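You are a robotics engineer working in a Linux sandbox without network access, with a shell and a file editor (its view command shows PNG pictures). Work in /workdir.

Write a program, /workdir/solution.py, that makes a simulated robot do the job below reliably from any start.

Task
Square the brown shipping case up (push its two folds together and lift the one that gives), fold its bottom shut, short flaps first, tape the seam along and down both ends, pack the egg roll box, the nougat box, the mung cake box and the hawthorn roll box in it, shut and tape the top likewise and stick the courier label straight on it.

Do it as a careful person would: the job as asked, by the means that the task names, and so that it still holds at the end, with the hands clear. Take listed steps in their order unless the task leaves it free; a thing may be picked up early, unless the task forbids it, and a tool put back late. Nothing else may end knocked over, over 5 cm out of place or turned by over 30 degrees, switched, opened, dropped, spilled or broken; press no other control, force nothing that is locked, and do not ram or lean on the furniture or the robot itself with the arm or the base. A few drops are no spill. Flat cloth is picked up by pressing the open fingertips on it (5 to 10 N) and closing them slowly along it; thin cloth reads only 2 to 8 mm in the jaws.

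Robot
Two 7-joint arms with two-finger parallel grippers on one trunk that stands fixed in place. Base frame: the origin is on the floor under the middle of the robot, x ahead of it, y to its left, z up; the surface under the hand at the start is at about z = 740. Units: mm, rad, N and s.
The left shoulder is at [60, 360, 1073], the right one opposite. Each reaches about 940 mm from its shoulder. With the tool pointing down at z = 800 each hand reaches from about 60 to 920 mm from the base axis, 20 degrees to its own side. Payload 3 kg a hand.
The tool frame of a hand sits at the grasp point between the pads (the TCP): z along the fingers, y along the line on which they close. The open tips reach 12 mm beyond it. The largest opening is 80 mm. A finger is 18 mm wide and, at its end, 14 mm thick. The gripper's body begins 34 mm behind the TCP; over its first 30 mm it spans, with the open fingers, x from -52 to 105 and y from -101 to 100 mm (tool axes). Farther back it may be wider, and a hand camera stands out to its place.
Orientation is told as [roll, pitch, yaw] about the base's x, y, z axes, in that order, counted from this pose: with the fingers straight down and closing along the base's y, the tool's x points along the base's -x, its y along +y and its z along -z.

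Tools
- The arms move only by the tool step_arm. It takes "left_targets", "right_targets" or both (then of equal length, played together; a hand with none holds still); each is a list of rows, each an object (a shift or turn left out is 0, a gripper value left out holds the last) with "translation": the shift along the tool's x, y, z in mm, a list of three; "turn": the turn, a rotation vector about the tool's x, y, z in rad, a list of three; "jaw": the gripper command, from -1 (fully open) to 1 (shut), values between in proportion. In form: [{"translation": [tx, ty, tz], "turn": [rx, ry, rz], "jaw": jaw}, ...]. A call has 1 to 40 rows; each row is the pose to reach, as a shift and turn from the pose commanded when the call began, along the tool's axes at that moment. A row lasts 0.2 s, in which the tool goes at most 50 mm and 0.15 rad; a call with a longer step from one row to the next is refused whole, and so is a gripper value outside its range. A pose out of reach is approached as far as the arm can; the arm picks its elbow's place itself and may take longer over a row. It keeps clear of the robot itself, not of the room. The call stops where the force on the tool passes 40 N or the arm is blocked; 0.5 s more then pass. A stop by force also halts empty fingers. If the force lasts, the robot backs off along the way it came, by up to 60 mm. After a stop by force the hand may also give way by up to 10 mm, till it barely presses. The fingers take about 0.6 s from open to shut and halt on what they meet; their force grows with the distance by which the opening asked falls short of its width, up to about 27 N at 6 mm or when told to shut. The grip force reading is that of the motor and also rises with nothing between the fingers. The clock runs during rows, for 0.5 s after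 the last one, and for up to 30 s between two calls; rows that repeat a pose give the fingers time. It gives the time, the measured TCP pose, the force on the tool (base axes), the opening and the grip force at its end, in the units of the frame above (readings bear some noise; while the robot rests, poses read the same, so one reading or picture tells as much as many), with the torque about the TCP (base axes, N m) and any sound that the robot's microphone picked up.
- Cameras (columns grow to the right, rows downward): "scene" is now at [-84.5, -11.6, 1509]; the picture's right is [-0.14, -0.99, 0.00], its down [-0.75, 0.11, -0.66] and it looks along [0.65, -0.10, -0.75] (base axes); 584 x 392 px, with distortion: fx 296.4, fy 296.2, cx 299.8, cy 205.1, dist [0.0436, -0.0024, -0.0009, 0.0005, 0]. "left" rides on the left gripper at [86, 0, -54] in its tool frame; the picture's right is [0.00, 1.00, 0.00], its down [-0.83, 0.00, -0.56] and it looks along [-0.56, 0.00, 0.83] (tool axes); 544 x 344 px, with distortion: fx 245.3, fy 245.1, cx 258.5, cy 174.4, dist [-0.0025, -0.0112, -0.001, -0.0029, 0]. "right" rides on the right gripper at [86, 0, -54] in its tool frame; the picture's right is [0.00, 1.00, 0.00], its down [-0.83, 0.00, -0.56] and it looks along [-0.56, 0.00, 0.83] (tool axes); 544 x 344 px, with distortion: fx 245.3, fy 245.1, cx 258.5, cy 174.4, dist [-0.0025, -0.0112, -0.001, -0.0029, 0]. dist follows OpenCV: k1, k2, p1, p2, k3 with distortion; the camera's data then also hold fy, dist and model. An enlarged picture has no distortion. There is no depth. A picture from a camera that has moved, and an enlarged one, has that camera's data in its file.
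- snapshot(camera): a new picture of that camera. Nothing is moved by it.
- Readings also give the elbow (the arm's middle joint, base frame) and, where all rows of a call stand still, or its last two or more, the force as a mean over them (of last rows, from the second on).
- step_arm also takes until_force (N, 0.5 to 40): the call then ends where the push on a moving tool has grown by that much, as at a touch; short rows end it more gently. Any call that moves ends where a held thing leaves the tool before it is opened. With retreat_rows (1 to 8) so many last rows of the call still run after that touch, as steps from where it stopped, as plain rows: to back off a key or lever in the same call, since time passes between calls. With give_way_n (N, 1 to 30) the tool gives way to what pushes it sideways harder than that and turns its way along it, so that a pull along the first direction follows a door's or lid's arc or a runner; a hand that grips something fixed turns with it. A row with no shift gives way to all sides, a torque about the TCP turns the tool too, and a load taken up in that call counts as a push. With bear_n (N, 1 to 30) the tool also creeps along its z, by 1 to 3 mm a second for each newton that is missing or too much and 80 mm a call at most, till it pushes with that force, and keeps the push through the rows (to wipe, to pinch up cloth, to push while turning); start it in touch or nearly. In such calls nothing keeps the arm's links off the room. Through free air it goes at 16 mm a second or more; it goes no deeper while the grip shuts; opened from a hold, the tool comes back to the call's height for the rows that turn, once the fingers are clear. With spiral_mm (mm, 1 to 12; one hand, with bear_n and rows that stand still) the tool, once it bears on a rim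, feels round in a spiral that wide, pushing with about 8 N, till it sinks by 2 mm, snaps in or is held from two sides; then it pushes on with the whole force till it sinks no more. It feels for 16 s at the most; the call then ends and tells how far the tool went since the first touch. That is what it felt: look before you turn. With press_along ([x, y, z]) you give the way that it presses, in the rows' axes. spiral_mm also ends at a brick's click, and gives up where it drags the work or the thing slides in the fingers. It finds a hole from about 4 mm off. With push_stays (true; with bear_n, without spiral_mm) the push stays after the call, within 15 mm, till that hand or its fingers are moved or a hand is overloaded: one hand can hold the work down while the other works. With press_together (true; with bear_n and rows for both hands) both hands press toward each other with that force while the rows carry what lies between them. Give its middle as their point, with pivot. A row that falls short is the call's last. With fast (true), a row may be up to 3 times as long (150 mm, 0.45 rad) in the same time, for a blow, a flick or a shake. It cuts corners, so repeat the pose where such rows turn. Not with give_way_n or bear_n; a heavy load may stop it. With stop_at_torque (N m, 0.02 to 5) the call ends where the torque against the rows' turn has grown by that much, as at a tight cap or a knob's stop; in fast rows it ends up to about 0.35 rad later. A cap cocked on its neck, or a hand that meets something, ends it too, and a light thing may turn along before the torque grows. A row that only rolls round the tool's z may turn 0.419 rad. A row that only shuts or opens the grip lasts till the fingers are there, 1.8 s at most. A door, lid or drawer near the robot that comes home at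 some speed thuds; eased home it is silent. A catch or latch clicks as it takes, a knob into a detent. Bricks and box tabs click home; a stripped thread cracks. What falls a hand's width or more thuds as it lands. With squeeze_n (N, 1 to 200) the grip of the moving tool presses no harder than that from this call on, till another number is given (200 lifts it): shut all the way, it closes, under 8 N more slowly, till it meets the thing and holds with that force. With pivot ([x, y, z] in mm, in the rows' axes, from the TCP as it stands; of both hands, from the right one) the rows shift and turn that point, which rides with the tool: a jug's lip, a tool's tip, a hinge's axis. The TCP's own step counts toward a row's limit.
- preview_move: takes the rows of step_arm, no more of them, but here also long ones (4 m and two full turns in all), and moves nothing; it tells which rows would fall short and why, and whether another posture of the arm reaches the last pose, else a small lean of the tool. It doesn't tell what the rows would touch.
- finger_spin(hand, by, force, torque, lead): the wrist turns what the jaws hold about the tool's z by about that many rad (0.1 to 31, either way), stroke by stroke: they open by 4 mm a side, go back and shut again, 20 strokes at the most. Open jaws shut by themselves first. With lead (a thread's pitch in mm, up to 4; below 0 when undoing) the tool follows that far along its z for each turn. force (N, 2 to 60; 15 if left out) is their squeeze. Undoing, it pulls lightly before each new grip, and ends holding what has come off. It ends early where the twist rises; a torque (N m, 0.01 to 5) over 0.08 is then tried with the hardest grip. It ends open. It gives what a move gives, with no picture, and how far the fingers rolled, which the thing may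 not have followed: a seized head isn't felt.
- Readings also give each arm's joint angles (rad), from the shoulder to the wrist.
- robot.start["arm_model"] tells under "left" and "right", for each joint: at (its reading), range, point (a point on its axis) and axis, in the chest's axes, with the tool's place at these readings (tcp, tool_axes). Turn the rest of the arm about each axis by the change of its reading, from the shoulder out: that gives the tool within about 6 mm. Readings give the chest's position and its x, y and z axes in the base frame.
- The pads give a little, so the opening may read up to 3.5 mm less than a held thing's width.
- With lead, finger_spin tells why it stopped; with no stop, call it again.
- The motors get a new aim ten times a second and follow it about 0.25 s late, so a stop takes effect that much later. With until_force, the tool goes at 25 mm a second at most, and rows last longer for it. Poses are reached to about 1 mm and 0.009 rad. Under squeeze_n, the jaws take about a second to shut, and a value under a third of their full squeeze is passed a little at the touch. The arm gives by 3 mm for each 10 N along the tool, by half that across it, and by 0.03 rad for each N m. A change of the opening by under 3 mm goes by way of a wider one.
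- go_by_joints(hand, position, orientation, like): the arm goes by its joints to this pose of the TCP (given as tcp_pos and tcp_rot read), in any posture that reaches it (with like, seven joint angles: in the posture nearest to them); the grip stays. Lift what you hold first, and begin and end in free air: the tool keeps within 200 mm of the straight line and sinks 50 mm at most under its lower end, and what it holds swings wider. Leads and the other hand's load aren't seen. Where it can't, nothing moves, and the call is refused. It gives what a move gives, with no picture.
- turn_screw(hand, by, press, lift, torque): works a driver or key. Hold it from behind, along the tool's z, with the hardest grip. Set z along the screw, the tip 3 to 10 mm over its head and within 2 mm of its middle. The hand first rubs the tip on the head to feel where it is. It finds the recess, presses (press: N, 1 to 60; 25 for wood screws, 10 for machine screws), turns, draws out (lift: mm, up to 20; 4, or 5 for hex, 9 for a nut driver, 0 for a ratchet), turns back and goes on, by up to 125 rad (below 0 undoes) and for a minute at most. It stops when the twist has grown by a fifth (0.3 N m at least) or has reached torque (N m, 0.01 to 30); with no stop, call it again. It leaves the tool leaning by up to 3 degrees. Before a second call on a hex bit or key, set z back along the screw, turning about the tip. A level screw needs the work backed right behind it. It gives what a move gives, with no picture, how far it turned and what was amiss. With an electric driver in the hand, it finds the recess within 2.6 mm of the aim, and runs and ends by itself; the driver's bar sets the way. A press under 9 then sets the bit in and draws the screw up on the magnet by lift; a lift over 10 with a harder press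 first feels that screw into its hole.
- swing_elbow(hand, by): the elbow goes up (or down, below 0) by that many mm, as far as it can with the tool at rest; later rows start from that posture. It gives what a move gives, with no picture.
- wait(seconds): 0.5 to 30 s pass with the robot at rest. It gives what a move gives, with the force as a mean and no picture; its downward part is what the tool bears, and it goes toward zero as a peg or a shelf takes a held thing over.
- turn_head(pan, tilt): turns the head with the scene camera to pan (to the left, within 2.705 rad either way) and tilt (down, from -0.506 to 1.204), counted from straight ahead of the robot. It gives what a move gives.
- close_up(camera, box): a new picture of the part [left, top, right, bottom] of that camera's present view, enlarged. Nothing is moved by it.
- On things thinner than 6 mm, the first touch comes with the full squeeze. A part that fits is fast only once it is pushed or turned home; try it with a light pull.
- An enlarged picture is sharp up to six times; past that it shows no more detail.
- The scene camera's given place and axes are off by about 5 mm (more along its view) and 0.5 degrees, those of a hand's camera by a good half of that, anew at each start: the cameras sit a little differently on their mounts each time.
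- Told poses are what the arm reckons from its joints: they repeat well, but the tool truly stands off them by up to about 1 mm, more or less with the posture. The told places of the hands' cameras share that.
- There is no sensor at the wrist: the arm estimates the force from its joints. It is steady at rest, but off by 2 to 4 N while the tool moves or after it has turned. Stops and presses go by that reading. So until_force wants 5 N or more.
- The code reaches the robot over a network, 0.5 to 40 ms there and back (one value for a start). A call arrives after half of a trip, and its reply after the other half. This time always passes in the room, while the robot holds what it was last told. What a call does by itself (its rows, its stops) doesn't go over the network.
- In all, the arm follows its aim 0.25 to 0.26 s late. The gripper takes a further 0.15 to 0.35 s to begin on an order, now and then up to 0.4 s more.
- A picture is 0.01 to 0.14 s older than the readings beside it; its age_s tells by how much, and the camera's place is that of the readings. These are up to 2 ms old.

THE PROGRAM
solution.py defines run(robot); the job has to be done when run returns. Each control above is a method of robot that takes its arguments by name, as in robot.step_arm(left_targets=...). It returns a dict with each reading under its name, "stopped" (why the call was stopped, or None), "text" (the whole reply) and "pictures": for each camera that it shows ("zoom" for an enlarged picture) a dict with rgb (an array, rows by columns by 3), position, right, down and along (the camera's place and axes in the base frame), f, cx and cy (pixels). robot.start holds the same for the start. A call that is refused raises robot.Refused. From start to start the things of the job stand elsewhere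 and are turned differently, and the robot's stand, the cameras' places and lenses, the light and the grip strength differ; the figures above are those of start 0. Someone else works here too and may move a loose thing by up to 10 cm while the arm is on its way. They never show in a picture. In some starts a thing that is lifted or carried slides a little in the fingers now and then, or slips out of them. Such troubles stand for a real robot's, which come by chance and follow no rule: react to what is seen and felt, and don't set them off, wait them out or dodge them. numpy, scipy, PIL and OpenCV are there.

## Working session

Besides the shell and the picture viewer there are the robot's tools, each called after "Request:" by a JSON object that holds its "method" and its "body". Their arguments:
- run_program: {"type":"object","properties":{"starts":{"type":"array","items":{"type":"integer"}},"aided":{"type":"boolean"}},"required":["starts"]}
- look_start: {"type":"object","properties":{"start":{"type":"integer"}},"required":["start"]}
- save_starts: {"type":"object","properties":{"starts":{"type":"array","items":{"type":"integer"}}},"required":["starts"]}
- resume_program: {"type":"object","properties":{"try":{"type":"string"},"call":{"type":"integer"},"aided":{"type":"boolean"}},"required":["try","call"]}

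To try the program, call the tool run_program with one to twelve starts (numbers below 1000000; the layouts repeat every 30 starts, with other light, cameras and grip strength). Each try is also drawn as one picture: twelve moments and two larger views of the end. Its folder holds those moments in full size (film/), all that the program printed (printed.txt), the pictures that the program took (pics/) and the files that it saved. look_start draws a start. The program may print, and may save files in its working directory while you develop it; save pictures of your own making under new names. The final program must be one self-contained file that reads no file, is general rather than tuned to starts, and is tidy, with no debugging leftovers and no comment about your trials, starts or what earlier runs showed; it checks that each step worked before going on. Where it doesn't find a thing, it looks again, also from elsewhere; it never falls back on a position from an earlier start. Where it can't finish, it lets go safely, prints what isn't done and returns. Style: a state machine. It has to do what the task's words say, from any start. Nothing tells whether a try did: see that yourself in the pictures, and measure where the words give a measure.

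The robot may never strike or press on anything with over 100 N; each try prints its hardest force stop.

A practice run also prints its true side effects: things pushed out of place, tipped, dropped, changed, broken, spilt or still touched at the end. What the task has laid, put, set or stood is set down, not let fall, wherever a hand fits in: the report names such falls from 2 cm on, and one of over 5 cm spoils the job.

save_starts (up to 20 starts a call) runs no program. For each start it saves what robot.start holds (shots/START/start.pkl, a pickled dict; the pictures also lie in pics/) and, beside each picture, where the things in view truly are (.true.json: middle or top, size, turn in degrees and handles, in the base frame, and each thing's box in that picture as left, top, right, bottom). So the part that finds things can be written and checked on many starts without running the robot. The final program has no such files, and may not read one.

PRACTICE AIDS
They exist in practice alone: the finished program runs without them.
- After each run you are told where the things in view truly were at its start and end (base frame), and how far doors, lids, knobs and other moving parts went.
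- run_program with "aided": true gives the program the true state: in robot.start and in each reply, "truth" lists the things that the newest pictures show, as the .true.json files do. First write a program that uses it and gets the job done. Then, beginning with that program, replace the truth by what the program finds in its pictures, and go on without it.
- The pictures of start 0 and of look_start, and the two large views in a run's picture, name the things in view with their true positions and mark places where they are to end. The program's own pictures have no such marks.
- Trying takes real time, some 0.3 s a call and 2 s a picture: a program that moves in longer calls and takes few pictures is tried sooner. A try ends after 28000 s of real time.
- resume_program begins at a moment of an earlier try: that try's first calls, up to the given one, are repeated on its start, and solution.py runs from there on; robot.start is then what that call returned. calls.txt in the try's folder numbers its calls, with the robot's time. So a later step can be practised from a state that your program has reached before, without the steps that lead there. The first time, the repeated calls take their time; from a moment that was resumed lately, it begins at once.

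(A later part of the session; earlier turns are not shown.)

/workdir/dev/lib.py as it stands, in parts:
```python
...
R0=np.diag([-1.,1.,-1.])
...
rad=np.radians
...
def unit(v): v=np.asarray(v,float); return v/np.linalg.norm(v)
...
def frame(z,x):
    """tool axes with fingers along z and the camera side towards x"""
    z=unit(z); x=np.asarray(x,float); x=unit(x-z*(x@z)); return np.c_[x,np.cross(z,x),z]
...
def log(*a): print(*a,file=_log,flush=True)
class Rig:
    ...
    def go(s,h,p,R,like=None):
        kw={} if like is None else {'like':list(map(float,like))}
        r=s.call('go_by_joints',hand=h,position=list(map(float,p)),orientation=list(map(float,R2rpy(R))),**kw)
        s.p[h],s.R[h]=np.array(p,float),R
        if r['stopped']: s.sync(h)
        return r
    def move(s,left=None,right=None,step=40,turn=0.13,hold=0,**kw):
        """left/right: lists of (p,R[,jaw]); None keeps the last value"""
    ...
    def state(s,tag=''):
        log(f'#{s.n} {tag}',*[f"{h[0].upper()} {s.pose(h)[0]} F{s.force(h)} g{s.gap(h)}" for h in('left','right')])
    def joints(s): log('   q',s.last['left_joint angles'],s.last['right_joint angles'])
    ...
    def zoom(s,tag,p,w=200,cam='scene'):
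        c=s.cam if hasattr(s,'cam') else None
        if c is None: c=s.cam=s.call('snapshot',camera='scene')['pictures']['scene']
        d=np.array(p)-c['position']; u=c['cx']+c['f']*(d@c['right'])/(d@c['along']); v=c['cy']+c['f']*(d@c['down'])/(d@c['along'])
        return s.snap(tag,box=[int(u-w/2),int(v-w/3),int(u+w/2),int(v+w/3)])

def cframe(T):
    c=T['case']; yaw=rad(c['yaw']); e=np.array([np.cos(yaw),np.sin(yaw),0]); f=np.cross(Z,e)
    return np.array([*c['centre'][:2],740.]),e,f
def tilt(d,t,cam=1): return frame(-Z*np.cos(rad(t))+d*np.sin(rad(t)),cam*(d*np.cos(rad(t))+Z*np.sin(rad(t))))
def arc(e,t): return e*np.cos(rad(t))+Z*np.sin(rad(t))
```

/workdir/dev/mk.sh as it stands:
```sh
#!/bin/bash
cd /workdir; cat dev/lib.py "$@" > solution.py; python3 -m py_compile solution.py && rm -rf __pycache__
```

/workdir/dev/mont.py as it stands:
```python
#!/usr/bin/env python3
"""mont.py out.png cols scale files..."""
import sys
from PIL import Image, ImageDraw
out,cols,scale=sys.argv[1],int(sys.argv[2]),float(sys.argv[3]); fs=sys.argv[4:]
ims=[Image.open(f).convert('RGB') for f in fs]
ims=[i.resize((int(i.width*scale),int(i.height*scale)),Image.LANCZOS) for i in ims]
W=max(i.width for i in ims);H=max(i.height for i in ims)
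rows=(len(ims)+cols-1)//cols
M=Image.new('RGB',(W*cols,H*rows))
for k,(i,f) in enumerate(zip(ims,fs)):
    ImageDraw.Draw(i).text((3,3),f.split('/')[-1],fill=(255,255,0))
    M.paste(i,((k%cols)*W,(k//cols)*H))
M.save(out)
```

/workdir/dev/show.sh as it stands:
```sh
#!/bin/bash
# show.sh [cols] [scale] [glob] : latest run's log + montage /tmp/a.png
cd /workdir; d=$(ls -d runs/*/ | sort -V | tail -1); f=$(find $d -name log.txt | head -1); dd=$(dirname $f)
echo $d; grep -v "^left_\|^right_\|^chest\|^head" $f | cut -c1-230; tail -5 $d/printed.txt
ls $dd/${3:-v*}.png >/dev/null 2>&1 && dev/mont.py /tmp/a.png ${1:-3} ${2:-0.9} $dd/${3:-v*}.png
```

View /tmp/a.png

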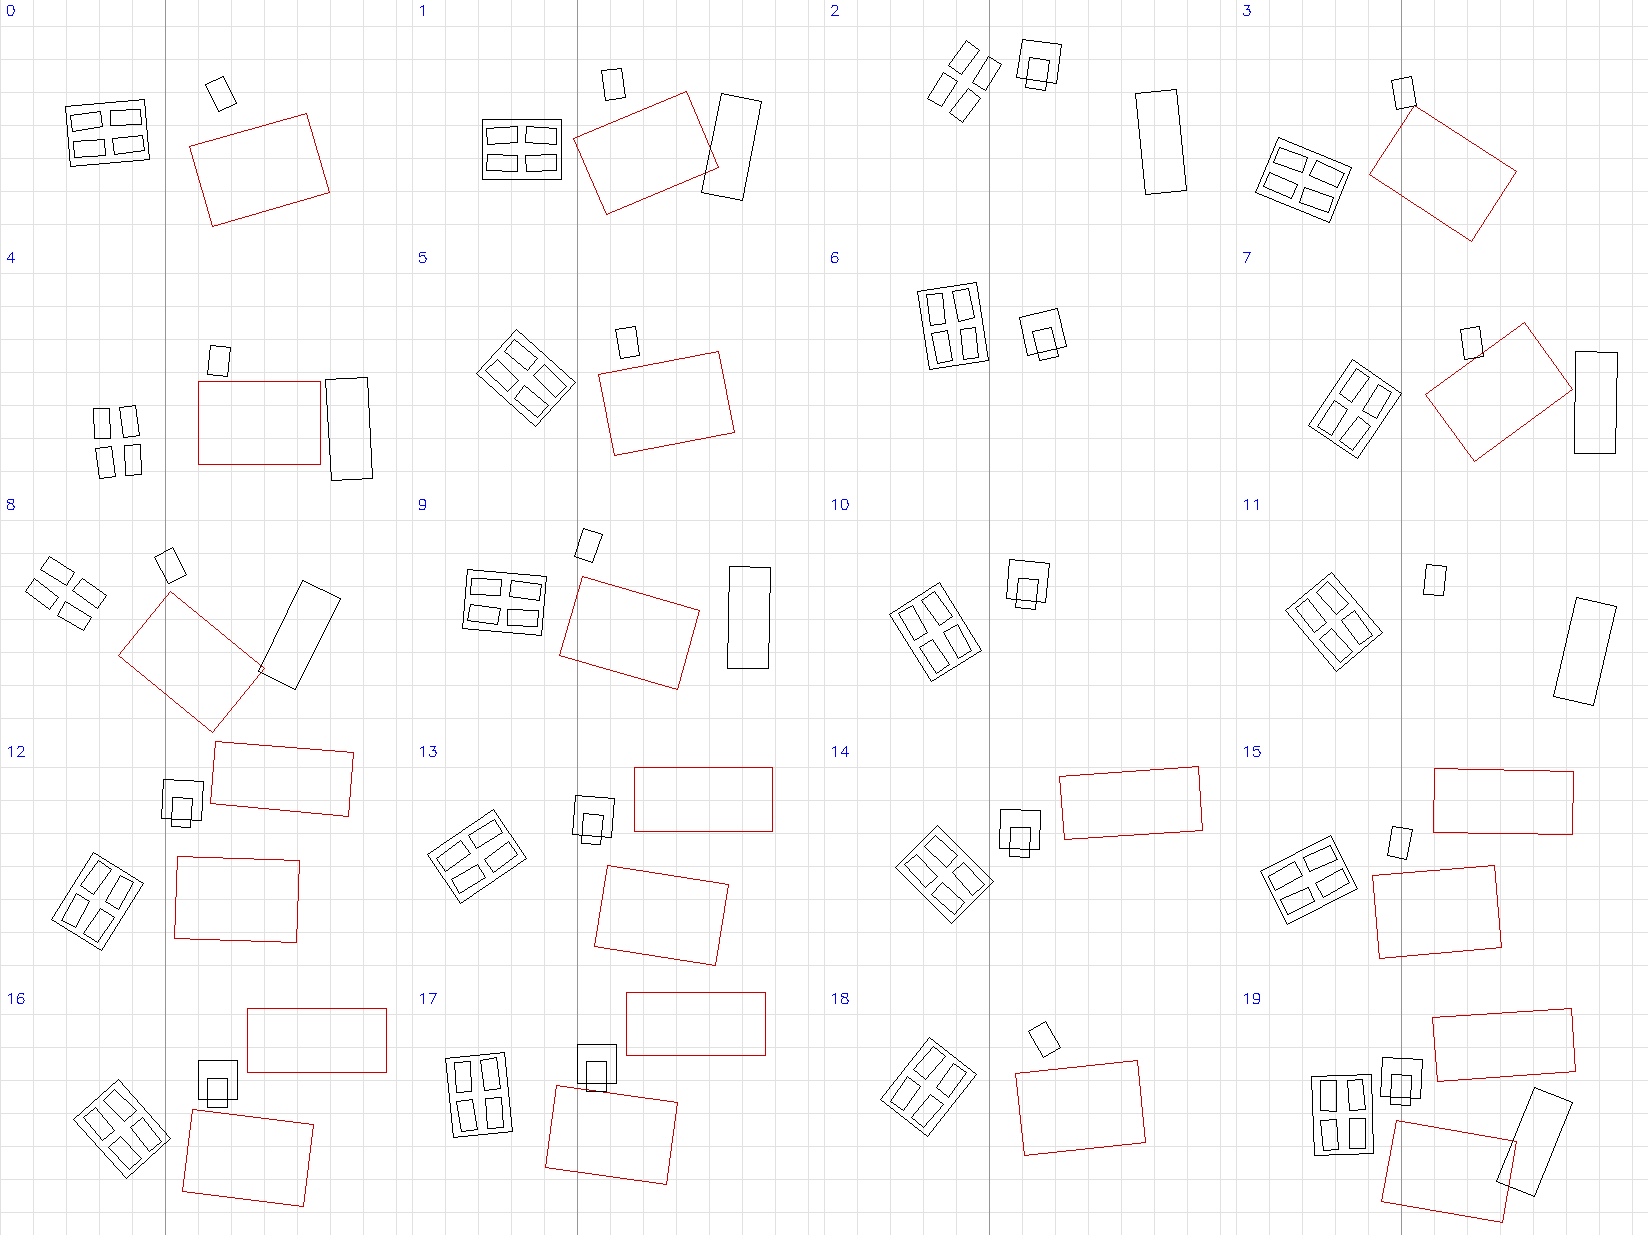

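```bash
cd /workdir; cat >> dev/lib.py <<'E'
def flap(T,n):
    """hinge middle, unit vector hinge->edge, hinge axis of a flap"""
    t=T['case '+n+' flap']; c=np.array(t['centre']); a=unit(t['axis']); p=np.array(t['pivot']); p=p+a*((c-p)@a)
    return p,unit(c-p),a
E
cat > dev/e4.py <<'E'
def run(robot):
    g=Rig(robot); V=[470,-200,800]; e=np.array([0.017,-1,0])
    p=g.p['right']
    g.move(right=[(p+40*e-8*Z,None),(p+80*e-25*Z,None),(p+110*e-50*Z,None),(p+150*e-60*Z,None),(p+150*e+100*Z,None)],step=12)
    g.move(left=[(g.p['left']-15*e,None),(g.p['left']-60*e+150*Z,None),([450,200,1000],R0,80)],step=25); T=g.zoom('rel',V,260)
    O,e,f=cframe(T)
    h,d,a=flap(T,'back bottom'); log(h,d,a)
    t=30; z=f*np.cos(rad(t))-Z*np.sin(rad(t)); R=frame(z,e)
    P=h+d*55
    g.go('right',P-60*z+150*Z,R); g.joints()
    g.move(right=[(P-60*z,R,60),(P+6*Z,R)],step=20); g.zoom('at',V,260); g.joints()
    g.move(right=(None,None,0),hold=4); g.zoom('shut',V,260)
    Rv=frame(-Z,e); Pv=np.array([560,-230,740+230.])
    g.move(right=[(P+40*Z,R),(Pv+25*Z,Rv)],step=15,turn=.08,hold=2); g.zoom('up',[500,-200,870],300);g.joints()
    g.move(right=(Pv,Rv),step=5,hold=2); g.zoom('down',[500,-200,870],300)
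    g.move(right=(None,None,50),hold=4); g.move(right=[(Pv+100*Z,Rv),(Pv+150*Z+200*e,Rv)]); T=g.zoom('free',[500,-200,870],300)
    for n,t in T.items():
        if 'case' in n: log(n,t)
E
dev/mk.sh dev/e4.py
```

```text
(no output)
```

Request:
{"method": "resume_program", "body": {"try": "014_start0", "call": 13, "aided": true}}

```text
start 0: the program crashed; ended at 41 s after 5 calls; force stops 0; side effects: none; picture: runs/017_start0/film.png
truly, at the start (base frame, mm): brown shipping case middle [445.0, -214.0, 742.0], turned -74.0 degrees; egg roll box middle [613.0, 237.0, 767.0], turned -82.0 degrees; brown shipping case inside top [402.0, -226.0, 818.0], turned -74.0 degrees; nougat box middle [530.0, 229.0, 763.0], turned -87.0 degrees; mung cake box middle [624.0, 119.0, 765.0], turned -88.0 degrees; hawthorn roll box middle [541.0, 111.0, 766.0], turned -83.0 degrees; courier label middle [695.0, -169.0, 815.0], turned -65.0 degrees; brown shipping case back wall middle [485.0, -358.0, 751.0], turned to 178.0 degrees (shut 90.0, open 0.0); brown shipping case back top flap middle [571.0, -334.0, 751.0], turned to 0.0 degrees (shut 90.0, open 0.0); brown shipping case back bottom flap middle [399.0, -382.0, 751.0], turned to 0.0 degrees (shut 90.0, open 0.0); green order tray middle [577.0, 174.0, 746.0], turned -175.0 degrees; brown shipping case front top flap middle [530.0, -190.0, 742.0], turned to 0.0 degrees (shut 90.0, open 0.0); brown shipping case left wall middle [435.0, -180.0, 748.0], turned to 2.0 degrees (shut 90.0, open 0.0); brown shipping case front bottom flap middle [359.0, -237.0, 742.0], turned to 0.0 degrees (shut 90.0, open 0.0); brown shipping case left top flap middle [517.0, -157.0, 748.0], turned to 0.0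 degrees (shut 90.0, open 0.0); brown shipping case left bottom flap middle [354.0, -202.0, 748.0], turned to 0.0 degrees (shut 90.0, open 0.0)
truly, at the end (base frame, mm): brown shipping case middle [472.0, -259.0, 742.0], turned -89.0 degrees; egg roll box middle [613.0, 237.0, 767.0], turned -82.0 degrees; brown shipping case inside top [427.0, -260.0, 818.0], turned -89.0 degrees; nougat box middle [530.0, 229.0, 763.0], turned -87.0 degrees; mung cake box middle [624.0, 119.0, 765.0], turned -88.0 degrees; hawthorn roll box middle [541.0, 111.0, 766.0], turned -83.0 degrees; courier label middle [695.0, -169.0, 815.0], turned -65.0 degrees; brown shipping case back wall middle [474.0, -382.0, 832.0], turned to 145.0 degrees (shut 90.0, open 0.0); brown shipping case back bottom flap middle [385.0, -384.0, 832.0], turned to 0.0 degrees (shut 90.0, open 0.0); brown shipping case back top flap middle [563.0, -380.0, 832.0], turned to 0.0 degrees (shut 90.0, open 0.0); brown shipping case right bottom flap middle [390.0, -434.0, 785.0], turned to -0.0 degrees (shut 90.0, open 0.0); red tape gun middle [473.0, -618.0, 769.0], turned -21.0 degrees; green order tray middle [577.0, 174.0, 746.0], turned -175.0 degrees; shipping case leaflet middle [805.0, -502.0, 873.0], turned -89.0 degrees; brown shipping case front bottom flap middle [383.0, -261.0, 742.0], turned to 0.2 degrees (shut 90.0, open 0.0); brown shipping case left wall middle [471.0, -210.0, 788.0], turned to 35.0 degrees (shut 90.0, open 0.0)
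truly, parts that move: brown shipping case back wall turns from 90 (shut) to 0 (open) degrees: 178 at the start, 83.9 to 178 on the way, 145 at the end; brown shipping case back top flap turns from 90 (shut) to 0 (open) degrees: 0 at the start, 0 to 0 on the way, 0 at the end; brown shipping case back bottom flap turns from 90 (shut) to 0 (open) degrees: 0 at the start, 0 to 0 on the way, 0 at the end; brown shipping case front top flap turns from 90 (shut) to 0 (open) degrees: 0 at the start, 0 to 0.1 on the way, 0.1 at the end; brown shipping case left wall turns from 90 (shut) to 0 (open) degrees: 2 at the start, 2 to 96.1 on the way, 35 at the end; brown shipping case front bottom flap turns from 90 (shut) to 0 (open) degrees: 0 at the start, 0 to 0.2 on the way, 0.2 at the end; brown shipping case left top flap turns from 90 (shut) to 0 (open) degrees: 0 at the start, 0 to 0 on the way, 0 at the end; brown shipping case left bottom flap turns from 90 (shut) to 0 (open) degrees: 0 at the start, 0 to 0 on the way, 0 at the end
Traceback (most recent call last):
  File "solution.py", line 118, in run
    g.go('right',P-60*z+150*Z,R); g.joints()
    ~~~~^^^^^^^^^^^^^^^^^^^^^^^^
  File "solution.py", line 39, in go
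    r=s.call('go_by_joints',hand=h,position=list(map(float,p)),orientation=list(map(float,R2rpy(R))),**kw)
  File "solution.py", line 31, in call
    r=getattr(s.r,name)(**kw); s.n+=1
Refused: it found no way there; nothing moved
```

```bash
cd /workdir; dev/show.sh 3 0.9
```

```text
runs/017_start0/
#4 rel L [ 450.   199.4 1001.3] F[0.4 0.  3. ] g79.9 R [ 473.3 -529.8  996.6] F[ 3.6  1.7 -3.7] g40.0
     case [472.0, -259.0, 742.0] -89.0 0 bBf=0 btf=0 bw=145 rBf=-0 rtf=-0 rw=35
[ 424.  -383.2  832. ] [-1. -0.  0.] [ 0. -1.  0.]
           ~~~~~~~~~~~~^^
Refused: it found no way there; nothing moved
```

View /tmp/a.png

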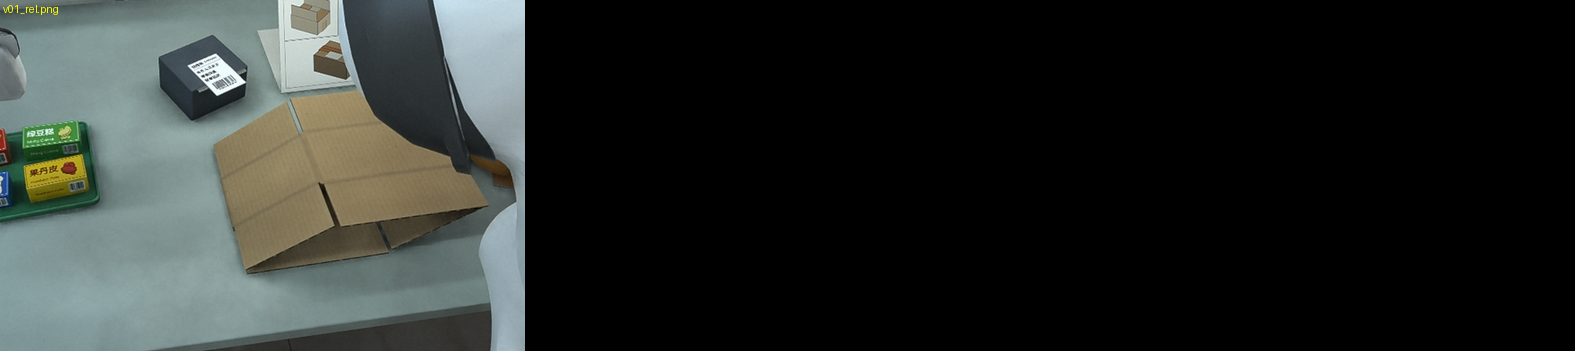

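```bash
cd /workdir; cat > dev/kin.py <<'E'
import numpy as np,pickle
from scipy.spatial.transform import Rotation as Rot
_s=pickle.load(open('/workdir/shots/0/start.pkl','rb')); AM=_s['arm_model']; CH=np.array(_s['chest position'])
class Arm:
    def __init__(s,h):
        m=AM[h]; J=m['joints'] if 'joints' in m else m
        s.at=np.array([j['at'] for j in J]); s.lo,s.hi=np.array([j['range'] for j in J]).T
        s.pt=np.array([j['point'] for j in J])+CH; s.ax=np.array([j['axis'] for j in J]); s.ax/=np.linalg.norm(s.ax,axis=1)[:,None]
        s.tcp=np.array(m['tcp'])+CH; s.R=Rot.from_matrix(np.array(m['tool_axes']).T).as_matrix()
    def fk(s,q):
        R=np.eye(3); t=np.zeros(3); P=[];A=[]
        for p,a,d in zip(s.pt,s.ax,q-s.at):
            P.append(R@p+t); A.append(R@a)
            K=np.array([[0,-a[2],a[1]],[a[2],0,-a[0]],[-a[1],a[0],0]]); Q=np.eye(3)+np.sin(d)*K+(1-np.cos(d))*K@K
            t=R@(p-Q@p)+t; R=R@Q
        return R@s.tcp+t,R@s.R,np.array(P),np.array(A)
    def ik(s,p,R,q,n=60,m=.05):
        q=np.array(q,float)
        for i in range(n):
            x,Q,P,A=s.fk(q); e=np.r_[(p-x)/300,Rot.from_matrix(R@Q.T).as_rotvec()]
            if np.abs(e).max()<1e-3: return q,True
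            J=np.r_[np.cross(A,x-P).T/300,A.T]
            for _ in range(3):
                d=J.T@np.linalg.solve(J@J.T+1e-3*np.eye(6),e); d*=min(1,.4/np.abs(d).max())
                bad=((q+d>s.hi-m)&(d>0))|((q+d<s.lo+m)&(d<0))
                if not bad.any(): break
                J[:,bad]=0
            q=np.clip(q+d,s.lo+m,s.hi-m)
        return q,False
    def sols(s,p,R,n=30,seed=0):
        r=np.random.default_rng(seed); out=[]
        for i in range(n):
            q,ok=s.ik(np.array(p,float),R,r.uniform(s.lo,s.hi)*[.6,.6,.6,1,.8,1,1])
            if ok: out.append(q)
        return out
    def margin(s,q): return np.minimum(q-s.lo,s.hi-q).min()
E
python3 - <<'E'
import pickle,json
s=pickle.load(open('/workdir/shots/0/start.pkl','rb')); print(json.dumps(s['arm_model']['right'])); print([k for k in s])
E
```

```text
{"at": [-0.02269, -0.21886, 0.00401, 2.49128, 0.00105, 0.869, -0.01955], "range": [[-2.86234, 2.86234], [-1.72788, 1.72788], [-2.86234, 2.86234], [0.10472, 3.03687], [-2.86234, 2.86234], [-0.57596, 3.12414], [-3.64774, 2.07694]], "point": [[60.0, -360.0, 0.0], [60.0, -360.0, 0.0], [-8.6, -358.4, 308.5], [71.9, -359.9, 326.4], [418.4, -366.6, 141.5], [418.4, -366.6, 141.5], [506.4, -368.4, 34.5]], "axis": [[0.0, 0.0, 1.0], [0.0228, 0.9997, 0.0], [-0.217, 0.0049, 0.9762], [0.0188, 0.9998, -0.0009], [0.7637, -0.0149, -0.6455], [0.0195, 0.9998, -0.0001], [0.0002, -0.0001, -1.0]], "slides": [false, false, false, false, false, false, false], "tcp": [506.4, -368.4, -65.5], "tool_axes": [[-1.0, -0.0001, -0.0002], [-0.0001, 1.0, -0.0001], [0.0002, -0.0001, -1.0]]}
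['stopped', 'text', 'time_s', 'left_tcp_pos', 'left_tcp_rot', 'left_force', 'left_torque', 'left_finger_gap', 'left_finger_force', 'left_joint angles', 'left_elbow', 'right_tcp_pos', 'right_tcp_rot', 'right_force', 'right_torque', 'right_finger_gap', 'right_finger_force', 'right_joint angles', 'right_elbow', 'chest position', 'chest axes', 'head pan, tilt', 'pictures', 'arm_model']
```

```bash
cd /workdir; python3 - <<'E'
s=open('dev/kin.py').read()
a=s.index("        m=AM[h]"); b=s.index("        s.tcp=")
s=s[:a]+"""        m=AM[h]; s.at=np.array(m['at']); s.lo,s.hi=np.array(m['range']).T
        s.pt=np.array(m['point'])+CH; s.ax=np.array(m['axis']); s.ax/=np.linalg.norm(s.ax,axis=1)[:,None]
"""+s[b:]
s+='''
Z=np.array([0,0,1.]); X=np.array([1.,0,0]); Y=np.array([0,1.,0]); rad=np.radians
np.set_printoptions(precision=2,suppress=True,linewidth=200)
def unit(v): v=np.asarray(v,float); return v/np.linalg.norm(v)
def rot(axis,deg): return Rot.from_rotvec(unit(axis)*rad(deg)).as_matrix()
def frame(z,x):
    z=unit(z); x=np.asarray(x,float); x=unit(x-z*(x@z)); return np.c_[x,np.cross(z,x),z]
AL,AR=Arm('left'),Arm('right')
def track(A,poses,q=None,show=True):
    q=A.at.copy() if q is None else np.array(q,float); x,Q,_,_=A.fk(q); out=[]
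    for p,R in poses:
        p=np.array(p,float); rv=Rot.from_matrix(Q.T@R).as_rotvec(); n=int(max(1,np.linalg.norm(p-x)/25,np.linalg.norm(rv)/.1)); good=True
        for k in range(1,n+1):
            q,ok=A.ik(x+(p-x)*k/n,Q@Rot.from_rotvec(rv*k/n).as_matrix(),q); good&=ok
        x,Q=p,R; out.append(q); P=A.fk(q)[2]
        if show: print('ok ' if good else 'end' if ok else 'BAD',q,'m%.2f'%A.margin(q),'elbow',P[3].round(),'wrist',P[5].round())
    return out
'''
open('dev/kin.py','w').write(s)
E
cd dev; python3 - <<'E'
from kin import *
for P in ([369,-383,832],[420,-250,832],[369,-200,832]):
  for t in (30,45,60):
    z=X*np.cos(rad(t))-Z*np.sin(rad(t))
    for nm,A in (('R',AR),('L',AL)):
      for c in (1,-1):
        print(P,t,nm,c,end=' '); track(A,[(np.array(P)-50*z,frame(z,c*Y))])
E
```

```text
[369, -383, 832] 30 R 1 BAD [ 0.48 -1.33 -2.41  2.98  2.62  0.3  -3.28] m0.06 elbow [-199. -558. 1088.] wrist [ 137. -490.  897.]
[369, -383, 832] 30 R -1 BAD [-1.16 -0.27  1.46  2.98 -2.8   0.66  1.69] m0.06 elbow [ 105. -258. 1380.] wrist [ 281. -305. 1032.]
[369, -383, 832] 30 L 1 ok  [ 1.27  1.07  0.23  1.14 -1.4   1.25  0.53] m0.66 elbow [ 134.   52. 1154.] wrist [ 169. -307.  999.]
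[369, -383, 832] 30 L -1 BAD [ 2.24  1.42 -1.16  1.72  1.19  0.27  2.03] m0.05 elbow [ -76.   64. 1090.] wrist [ 176. -198.  941.]
[369, -383, 832] 45 R 1 BAD [-0.18 -0.26  0.12  2.99  2.8   0.31 -1.28] m0.05 elbow [  59. -350. 1399.] wrist [ 289. -375. 1082.]
[369, -383, 832] 45 R -1 BAD [ 0.79 -0.73 -1.58  2.99 -2.63  0.33  0.08] m0.05 elbow [ -30. -569. 1308.] wrist [ 243. -493. 1035.]
[369, -383, 832] 45 L 1 ok  [ 1.19  1.01  0.27  1.15 -1.16  1.13  0.36] m0.71 elbow [ 154.   64. 1172.] wrist [ 209. -301. 1036.]
[369, -383, 832] 45 L -1 BAD [ 2.23  1.56 -1.37  1.61  1.36  0.7   2.  ] m0.08 elbow [ -70.   61. 1060.] wrist [ 187. -227.  985.]
[369, -383, 832] 60 R 1 end [-0.29 -0.27  0.42  2.94  2.65  0.08 -0.92] m0.10 elbow [  57. -324. 1398.] wrist [ 301. -330. 1090.]
[369, -383, 832] 60 R -1 end [ 0.46 -0.32 -0.85  2.93 -2.7   0.07  0.7 ] m0.11 elbow [  45. -436. 1390.] wrist [ 290. -450. 1083.]
[369, -383, 832] 60 L 1 ok  [ 1.11  1.01  0.31  1.1  -0.89  1.07  0.15] m0.72 elbow [ 174.   72. 1176.] wrist [ 252. -296. 1061.]
[369, -383, 832] 60 L -1 BAD [ 2.14  1.56 -1.46  1.5   1.43  1.    2.01] m0.07 elbow [ -42.   50. 1066.] wrist [ 213. -246. 1026.]
[420, -250, 832] 30 R 1 BAD [-0.93 -0.73  2.34  2.91  1.47 -0.47  1.77] m0.10 elbow [ -44. -121. 1270.] wrist [ 143. -167.  928.]
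[420, -250, 832] 30 R -1 BAD [-0.77 -1.4   1.79  2.96 -0.72 -0.48  0.64] m0.07 elbow [-111.  -84. 1110.] wrist [ 244. -223. 1016.]
[420, -250, 832] 30 L 1 ok  [ 1.06  0.72  0.25  1.76 -1.55  1.11  0.78] m1.01 elbow [ 172.  115. 1258.] wrist [ 228. -187. 1014.]
[420, -250, 832] 30 L -1 BAD [ 2.28  1.35 -1.1   1.99  1.25  0.11  2.  ] m0.07 elbow [ -90.   72. 1105.] wrist [ 196. -120.  918.]
[420, -250, 832] 45 R 1 BAD [ 1.83  0.3  -0.93  2.99  0.9  -0.51  1.69] m0.05 elbow [  88. -207. 1360.] wrist [ 204. -204.  985.]
[420, -250, 832] 45 R -1 BAD [-0.91 -0.87  1.38  2.95 -1.14 -0.39  0.31] m0.09 elbow [ -17. -127. 1289.] wrist [ 284. -268. 1078.]
[420, -250, 832] 45 L 1 ok  [ 0.98  0.66  0.26  1.76 -1.31  0.91  0.56] m1.06 elbow [ 186.  134. 1273.] wrist [ 271. -175. 1047.]
[420, -250, 832] 45 L -1 BAD [ 2.27  1.34 -1.22  1.92  1.22  0.46  2.01] m0.07 elbow [ -83.   70. 1116.] wrist [ 211. -147.  973.]
[420, -250, 832] 60 R 1 BAD [ 2.41 -0.12 -1.72  2.99  1.04 -0.51  1.18] m0.05 elbow [ 152. -333. 1385.] wrist [ 226. -212. 1019.]
[420, -250, 832] 60 R -1 BAD [-1.16 -0.58  1.36  2.97 -1.09 -0.46 -0.11] m0.07 elbow [  70. -181. 1346.] wrist [ 292. -331. 1058.]
[420, -250, 832] 60 L 1 ok  [ 0.9   0.65  0.28  1.73 -0.98  0.79  0.25] m1.08 elbow [ 201.  147. 1277.] wrist [ 311. -165. 1066.]
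[420, -250, 832] 60 L -1 BAD [ 2.21  1.42 -1.36  1.8   1.28  0.86  2.02] m0.06 elbow [ -65.   60. 1104.] wrist [ 238. -177. 1021.]
[369, -200, 832] 30 R 1 ok  [-0.34 -1.3   2.23  2.83  2.79  0.09  0.88] m0.07 elbow [-218. -192. 1109.] wrist [ 113. -144.  902.]
[369, -200, 832] 30 R -1 ok  [-0.47 -0.64  1.57  2.98 -2.23  0.42  1.88] m0.05 elbow [ -71. -202. 1327.] wrist [ 188. -173. 1033.]
[369, -200, 832] 30 L 1 ok  [ 1.03  0.6   0.34  1.99 -1.57  1.16  0.9 ] m1.04 elbow [ 161.  139. 1291.] wrist [ 181. -145. 1020.]
[369, -200, 832] 30 L -1 BAD [ 2.57  1.62 -1.24  2.14  1.45  0.39  2.02] m0.06 elbow [-162.  125. 1029.] wrist [147. -91. 918.]
[369, -200, 832] 45 R 1 ok  [-0.54 -0.86  1.86  2.83  2.79  0.1   0.28] m0.08 elbow [-118. -160. 1260.] wrist [ 170. -115.  997.]
[369, -200, 832] 45 R -1 ok  [ 0.12 -0.25  0.52  2.98 -2.24  0.42  1.27] m0.05 elbow [  45. -321. 1397.] wrist [ 247. -226. 1073.]
[369, -200, 832] 45 L 1 ok  [ 0.94  0.52  0.34  2.   -1.36  0.92  0.69] m1.04 elbow [ 170.  162. 1308.] wrist [ 227. -132. 1054.]
[369, -200, 832] 45 L -1 BAD [ 2.54  1.66 -1.39  2.09  1.47  0.76  2.01] m0.07 elbow [-153.  116. 1029.] wrist [ 157. -118.  972.]
[369, -200, 832] 60 R 1 ok  [-0.63 -0.47  1.72  2.84  2.2  -0.01  0.53] m0.20 elbow [ -17. -203. 1349.] wrist [ 202. -124. 1032.]
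[369, -200, 832] 60 R -1 ok  [ 0.57 -0.22 -0.2   2.94 -1.91  0.24  0.66] m0.10 elbow [  78. -368. 1399.] wrist [ 287. -270. 1081.]
[369, -200, 832] 60 L 1 ok  [ 0.87  0.49  0.33  1.99 -1.04  0.74  0.39] m1.05 elbow [ 181.  177. 1315.] wrist [ 270. -119. 1071.]
[369, -200, 832] 60 L -1 BAD [ 2.39  1.29 -1.31  2.04  1.24  0.75  2.01] m0.06 elbow [-112.   91. 1141.] wrist [ 188. -131. 1020.]
```

```bash
cd /workdir
cat > dev/e4.py <<'E'
def run(robot):
    g=Rig(robot); V=[470,-200,800]
    g.move(right=([450,-600,1100],R0,80)); T=g.zoom('s',V,260)
    O,e,f=cframe(T)
    h,d,a=flap(T,'back bottom'); log(h,d,a)
    t=30; z=f*np.cos(rad(t))-Z*np.sin(rad(t)); R=frame(z,-e)
    P=h+d*55-20*e
    g.move(left=[(P-60*z+120*Z,R,60),(P-60*z,R),(P+6*Z,R)],step=30); g.zoom('at',V,260); g.joints()
    g.move(left=(None,None,0),hold=4); g.zoom('shut',V,260)
    Rv=frame(-Z,-e); Pv=np.array([560,-230,740+231.])
    g.move(left=[(P+40*Z,R),(Pv+25*Z,Rv)],step=15,turn=.08,hold=2); g.zoom('up',[500,-200,870],300);g.joints()
    g.move(left=(Pv,Rv),step=5,hold=2); g.zoom('down',[500,-200,870],300)
    g.move(left=(None,None,50),hold=4); g.move(left=[(Pv+100*Z,Rv),(Pv+150*Z-400*e,Rv)]); T=g.zoom('free',[500,-200,870],300)
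    for n,t in T.items():
        if 'case' in n: log(n,t)
E
dev/mk.sh dev/e4.py
```

```text
(no output)
```

Request:
{"method": "resume_program", "body": {"try": "017_start0", "call": 15, "aided": true}}

```text
start 0: the program ran to its end; ended at 68 s after 15 calls; force stops 0; side effects: none; picture: runs/018_start0/film.png
truly, at the start (base frame, mm): brown shipping case middle [445.0, -214.0, 742.0], turned -74.0 degrees; egg roll box middle [613.0, 237.0, 767.0], turned -82.0 degrees; brown shipping case inside top [402.0, -226.0, 818.0], turned -74.0 degrees; nougat box middle [530.0, 229.0, 763.0], turned -87.0 degrees; mung cake box middle [624.0, 119.0, 765.0], turned -88.0 degrees; hawthorn roll box middle [541.0, 111.0, 766.0], turned -83.0 degrees; courier label middle [695.0, -169.0, 815.0], turned -65.0 degrees; brown shipping case back wall middle [485.0, -358.0, 751.0], turned to 178.0 degrees (shut 90.0, open 0.0); brown shipping case back top flap middle [571.0, -334.0, 751.0], turned to 0.0 degrees (shut 90.0, open 0.0); brown shipping case back bottom flap middle [399.0, -382.0, 751.0], turned to 0.0 degrees (shut 90.0, open 0.0); green order tray middle [577.0, 174.0, 746.0], turned -175.0 degrees; brown shipping case front top flap middle [530.0, -190.0, 742.0], turned to 0.0 degrees (shut 90.0, open 0.0); brown shipping case left wall middle [435.0, -180.0, 748.0], turned to 2.0 degrees (shut 90.0, open 0.0); brown shipping case front bottom flap middle [359.0, -237.0, 742.0], turned to 0.0 degrees (shut 90.0, open 0.0); brown shipping case left top flap middle [517.0, -157.0, 748.0], turned to 0.0 degrees (shut 90.0, open 0.0); brown shipping case left bottom flap middle [354.0, -202.0, 748.0], turned to 0.0 degrees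 (shut 90.0, open 0.0)
truly, at the end (base frame, mm): brown shipping case middle [472.0, -259.0, 742.0], turned -89.0 degrees; egg roll box middle [613.0, 237.0, 767.0], turned -82.0 degrees; brown shipping case inside top [427.0, -260.0, 818.0], turned -89.0 degrees; nougat box middle [530.0, 229.0, 763.0], turned -87.0 degrees; mung cake box middle [624.0, 119.0, 765.0], turned -88.0 degrees; hawthorn roll box middle [541.0, 111.0, 766.0], turned -83.0 degrees; courier label middle [695.0, -169.0, 815.0], turned -65.0 degrees; red tape gun middle [473.0, -618.0, 769.0], turned -21.0 degrees; brown shipping case back wall middle [474.0, -382.0, 832.0], turned to 145.0 degrees (shut 90.0, open 0.0); brown shipping case back bottom flap middle [385.0, -384.0, 832.0], turned to 0.0 degrees (shut 90.0, open 0.0); brown shipping case right wall middle [475.0, -432.0, 785.0], turned to 35.0 degrees (shut 90.0, open 0.0); brown shipping case right bottom flap middle [390.0, -434.0, 785.0], turned to -0.0 degrees (shut 90.0, open 0.0); brown shipping case back top flap middle [563.0, -380.0, 832.0], turned to 0.0 degrees (shut 90.0, open 0.0); brown shipping case right top flap middle [560.0, -430.0, 785.0], turned to -0.0 degrees (shut 90.0, open 0.0); green order tray middle [577.0, 174.0, 746.0], turned -175.0 degrees
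truly, parts that move: brown shipping case back wall turns from 90 (shut) to 0 (open) degrees: 178 at the start, 83.9 to 178 on the way, 145 at the end; brown shipping case back top flap turns from 90 (shut) to 0 (open) degrees: 0 at the start, 0 to 0 on the way, 0 at the end; brown shipping case back bottom flap turns from 90 (shut) to 0 (open) degrees: 0 at the start, 0 to 0 on the way, 0 at the end; brown shipping case front top flap turns from 90 (shut) to 0 (open) degrees: 0 at the start, 0 to 0.1 on the way, 0.1 at the end; brown shipping case left wall turns from 90 (shut) to 0 (open) degrees: 2 at the start, 2 to 96.1 on the way, 35 at the end; brown shipping case front bottom flap turns from 90 (shut) to 0 (open) degrees: 0 at the start, 0 to 0.2 on the way, 0.2 at the end; brown shipping case left top flap turns from 90 (shut) to 0 (open) degrees: 0 at the start, 0 to 0 on the way, 0 at the end; brown shipping case left bottom flap turns from 90 (shut) to 0 (open) degrees: 0 at the start, 0 to 0 on the way, 0 at the end
```

```bash
cd /workdir; dev/show.sh 3 0.9; cat runs/017*/calls.txt
```

```text
runs/018_start0/
#3 s L [ 450.2  198.7 1001.2] F[2.  0.6 1.1] g79.9 R [ 450.3 -600.5 1100. ] F[ 0.6 -0.6 -3. ] g79.9
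     case [472.0, -259.0, 742.0] -89.0 0 bBf=0 btf=0 bw=145 rBf=-0 rtf=-0 rw=35
[ 424.  -383.2  832. ] [-1. -0.  0.] [ 0. -1.  0.]
  OFF left 198.1 0.422 head pan, tilt: [-0.145, 0.853]
#5 at L [ 348.8 -234.1  985.9] F[0.8 0.7 0. ] g60.1 R [ 449.6 -601.  1099.6] F[ 0.5 -1.9 -1.8] g79.9
     case [472.0, -259.0, 742.0] -89.0 0 bBf=0 btf=0 bw=145 fBf=0 lBf=0 ltf=0 lw=35 rBf=-0 rw=35
   q [0.85, 0.513, 0.55, 1.751, -1.178, 1.299, 0.775] [1.857, 0.375, -2.475, 2.306, 0.251, 1.148, -0.756]
#7 shut L [ 348.8 -234.   985.7] F[1.4 0.9 0.6] g0.0 R [ 449.8 -600.7 1099.5] F[ 1.9 -1.7 -2.2] g79.9
     case [472.0, -259.0, 742.0] -89.0 0 bBf=0 btf=0 bw=145 fBf=0 lBf=0 ltf=0 lw=35 rBf=-0 rw=35
  OFF left 211.5 0.928 head pan, tilt: [-0.145, 0.853]
#9 up L [ 348.8 -234.   985.8] F[1.4 0.4 0.5] g0.0 R [ 449.8 -600.7 1099.5] F[ 2.3 -1.8 -2.4] g79.9
     case [472.0, -259.0, 742.0] -89.0 0 bBf=0 btf=0 bw=145 fBf=0 lBf=0 ltf=0 lw=35 rBf=-0 rw=35
   q [0.848, 0.513, 0.55, 1.752, -1.178, 1.299, 0.775] [1.857, 0.375, -2.475, 2.306, 0.251, 1.148, -0.754]
#12 down L [ 559.2 -230.7  970.5] F[ 3.1  1.3 -2.1] g0.0 R [ 449.9 -600.7 1099.5] F[ 2.1 -0.8 -1. ] g79.9
     case [472.0, -259.0, 742.0] -89.0 0 bBf=0 btf=0 bw=145 ftf=0 lBf=0 ltf=0 lw=35 rtf=-0
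#15 free L [ 553.7  169.6 1120.6] F[ 2.4 -0.2 -1.1] g50.5 R [ 449.9 -600.9 1099.6] F[ 2.8 -2.3 -2.5] g79.9
     case [472.0, -259.0, 742.0] -89.0 0 bBf=0 btf=0 bw=145 rBf=-0 rtf=-0 rw=35
case {'name': 'brown shipping case', 'centre': [472.0, -259.0, 742.0], 'size': [220.0, 101.0, 4.0], 'yaw': -89.0, 'tilt': 0, 'foot_top_z': [740.0, 743.0]}
case inside {'name': 'brown shipping case inside', 'top': [427.0, -260.0, 818.0], 'size': [208.0, 138.0], 'yaw': -89.0}
case back wall {'name': 'brown shipping case back wall', 'centre': [474.0, -382.0, 832.0], 'moves': 'turns', 'axis': [-1.0, -0.02, 0.0], 'pivot': [476.0, -492.0, 830.0], 'now': 145.0, 'shut_open': [90.0, 0.0]}
case back bottom flap {'name': 'brown shipping case back bottom flap', 'centre': [385.0, -384.0, 832.0], 'handles': [[356.0, -420.0, 832.0]], 'moves': 'turns', 'axis': [0.02, -1.0, 0.0], 'pivot': [424.0, -383.0, 832.0], 'now': 0.0
case right wall {'name': 'brown shipping case right wall', 'centre': [475.0, -432.0, 785.0], 'moves': 'turns', 'axis': [-1.0, -0.02, 0.0], 'pivot': [474.0, -369.0, 743.0], 'now': 35.0, 'shut_open': [90.0, 0.0]}
case right bottom flap {'name': 'brown shipping case right bottom flap', 'centre': [390.0, -434.0, 785.0], 'handles': [[360.0, -415.0, 771.0]], 'moves': 'turns', 'axis': [-0.02, 0.82, -0.57], 'pivot': [429.0, -433.0, 785.0], 'now'
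case back top flap {'name': 'brown shipping case back top flap', 'centre': [563.0, -380.0, 832.0], 'handles': [[593.0, -380.0, 832.0]], 'moves': 'turns', 'axis': [-0.02, 1.0, 0.0], 'pivot': [525.0, -381.0, 832.0], 'now': 0.0, 'shu
case right top flap {'name': 'brown shipping case right top flap', 'centre': [560.0, -430.0, 785.0], 'handles': [[590.0, -429.0, 785.0]], 'moves': 'turns', 'axis': [0.02, -0.82, 0.57], 'pivot': [522.0, -431.0, 785.0], 'now': -0.0,
1 2.2 s step_arm
2 4.2 s step_arm
3 5.5 s step_arm
4 8.4 s step_arm
5 10.0 s step_arm
6 10.0 s snapshot
7 10.1 s close_up
8 13.4 s step_arm
9 15.5 s step_arm
10 23.3 s step_arm
11 23.4 s close_up
12 29.2 s step_arm
13 29.2 s close_up
14 35.8 s step_arm
15 41.1 s step_arm
16 41.1 s snapshot
17 41.1 s close_up
```

View /tmp/a.png

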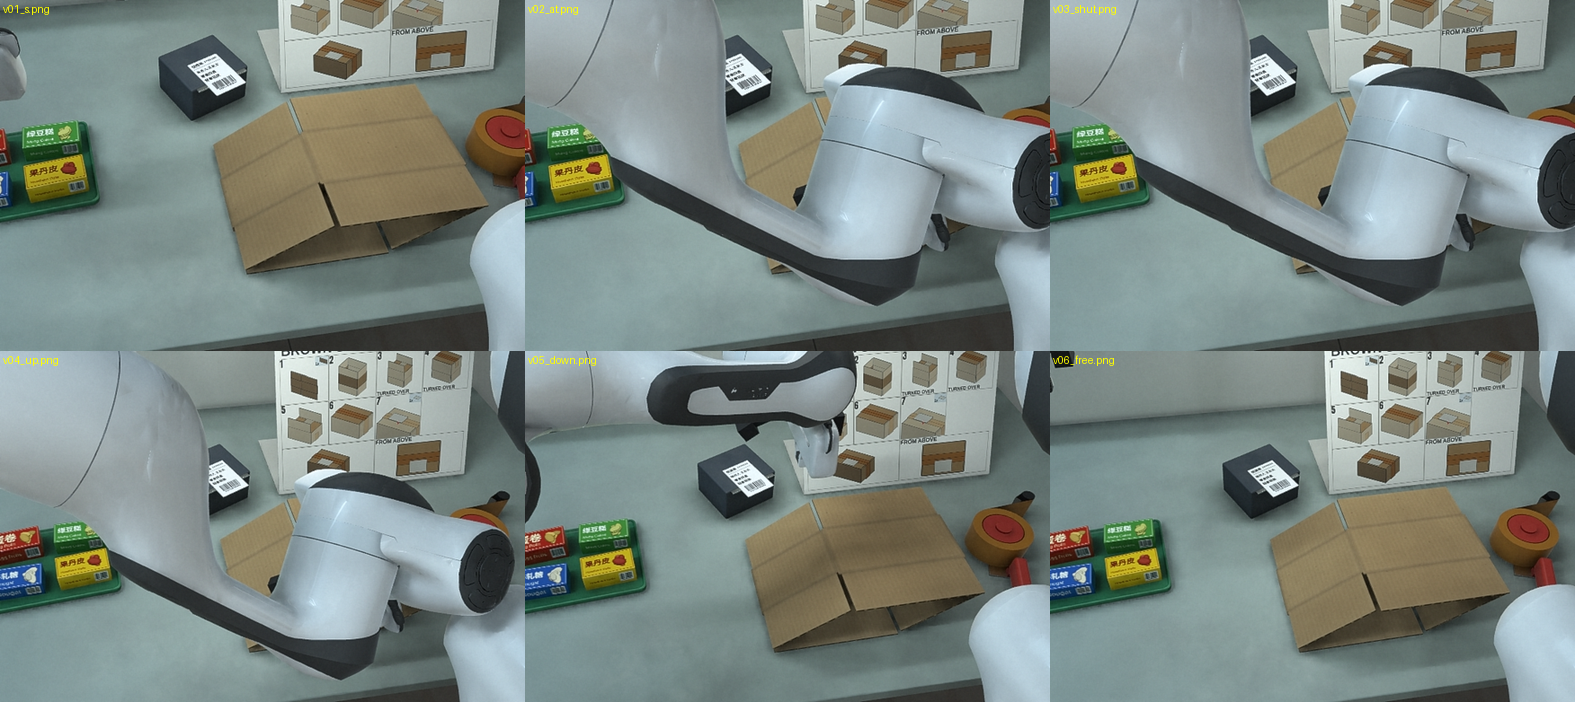

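```bash
cd /workdir
cat > dev/e2.py <<'E'
def run(robot):
    g=Rig(robot); V=[470,-200,800]
    T=g.zoom('s',V,260)
    O,e,f=cframe(T); O=O-1.5*e; A=O-110*e; B=O+110*e; C=O+260*e
    def left(t,sq,sh):
        tl=np.interp(t,[12,85],[5,54]); R=tilt(e,tl)
        h=np.interp(tl,[5,20,45,54],[1,6,16,24])
        corner=A+sh*e+h*Z+e*(h-3.5)/np.tan(rad(max(t,45)))*np.interp(t,[20,50],[0,1])-e*np.interp(t,[20,90],[0,3.5])
        return (corner-R@[8,0,12]+sq*e,R)
    RR=tilt(-e,-5)
    def right(t,sq): return (B+3.5*Z+150*arc(e,t)+3.5*arc(e,t-90)-sq*e-RR@[8,0,np.interp(t,[2,30],[7,4])],RR)
    l=left(2,-8,0); r=right(2,-8); r=(np.r_[r[0][:2],754.5],RR)
    g.move(left=[(l[0]+80*Z,l[1],40),l],right=[(r[0]+80*Z,RR,40),r],hold=2); g.state('down')
    L=[(2,4),(2,7),(4,8),(6,8),(8,7)]
    g.move(left=[left(t,s,0) for t,s in L],right=[right(t,s) for t,s in L],step=3,hold=2); g.zoom('t8',V,260)
    L=[(10,6),(15,4),(20,3),(25,2),(30,2),(35,2),(40,2),(45,2)]
    g.move(left=[left(t,s,0) for t,s in L],right=[right(t,s) for t,s in L],step=5,hold=2); g.zoom('t45',V,260)
    L=[(40,1),(30,0),(20,0),(15,-4),(15,-15)]
    g.move(left=[left(t,0,0) for t,s in L],right=[right(t,s) for t,s in L],step=8,hold=2); T=g.zoom('rest',V,260)
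    t0=T['case left wall']['now']
    tip=np.array([0,-40,12.]); tin=np.array([0,47,12.])
    def cradle(t,sq,dn,sh):
        Q=frame(-arc(e,83),-f)      # tool y points left (-e)
        Cc=B+sh*e+3.5*Z+150*arc(e,t)+np.interp(t,[0,90,180],[0,3.5,0])*e
        p=Cc-sq*e-(4.7+dn)*Z-.5*e-Q@tip
        Q2=frame(-arc(e,np.interp(t,[100,125],[83,91])),-f)
        return p+Q@tin-Q2@tin,Q2
    c=cradle(t0,-12,0,0)
    g.move(right=[(g.p['right']+60*Z,RR,80),(c[0]+60*Z,c[1]),c],hold=2); g.zoom('cradle',V,260)
    sh=lambda t:np.interp(t,[20,85],[0,125])
    def seq(L,tag,both=True):
        g.move(left=[left(t,s,sh(t)) for t,s,d in L] if both else None,right=[cradle(t,s,d,sh(t)) for t,s,d in L],step=6,turn=.06,hold=2); return g.zoom(tag,V,260)
    seq([(t0,5,0),(t0+4,5,0),(20,4,0)]+[(t,2,np.interp(t,[25,60],[0,3])) for t in range(25,61,5)],'t60')
    seq([(t,1,np.interp(t,[65,80],[4,7])) for t in range(65,86,5)],'t85')
    g.move(left=[(g.p['left']-30*e,None),(g.p['left']-120*e+150*Z,None),([450,200,1000],R0)],step=20); g.zoom('leftoff',V,260)
    seq([(t,0,7) for t in range(90,121,5)],'t120',False)
    seq([(t,0,5) for t in range(125,171,5)],'t170',False)
    seq([(t,0,np.interp(t,[100,160],[-4,4])) for t in range(160,99,-5)],'back',False)
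    g.move(right=[(g.p['right']+30*e+30*Z,None),(g.p['right']+100*e+60*Z,None)],step=10,hold=5); T=g.zoom('rel',V,260)
E
dev/mk.sh dev/e2.py
```

```text
(no output)
```

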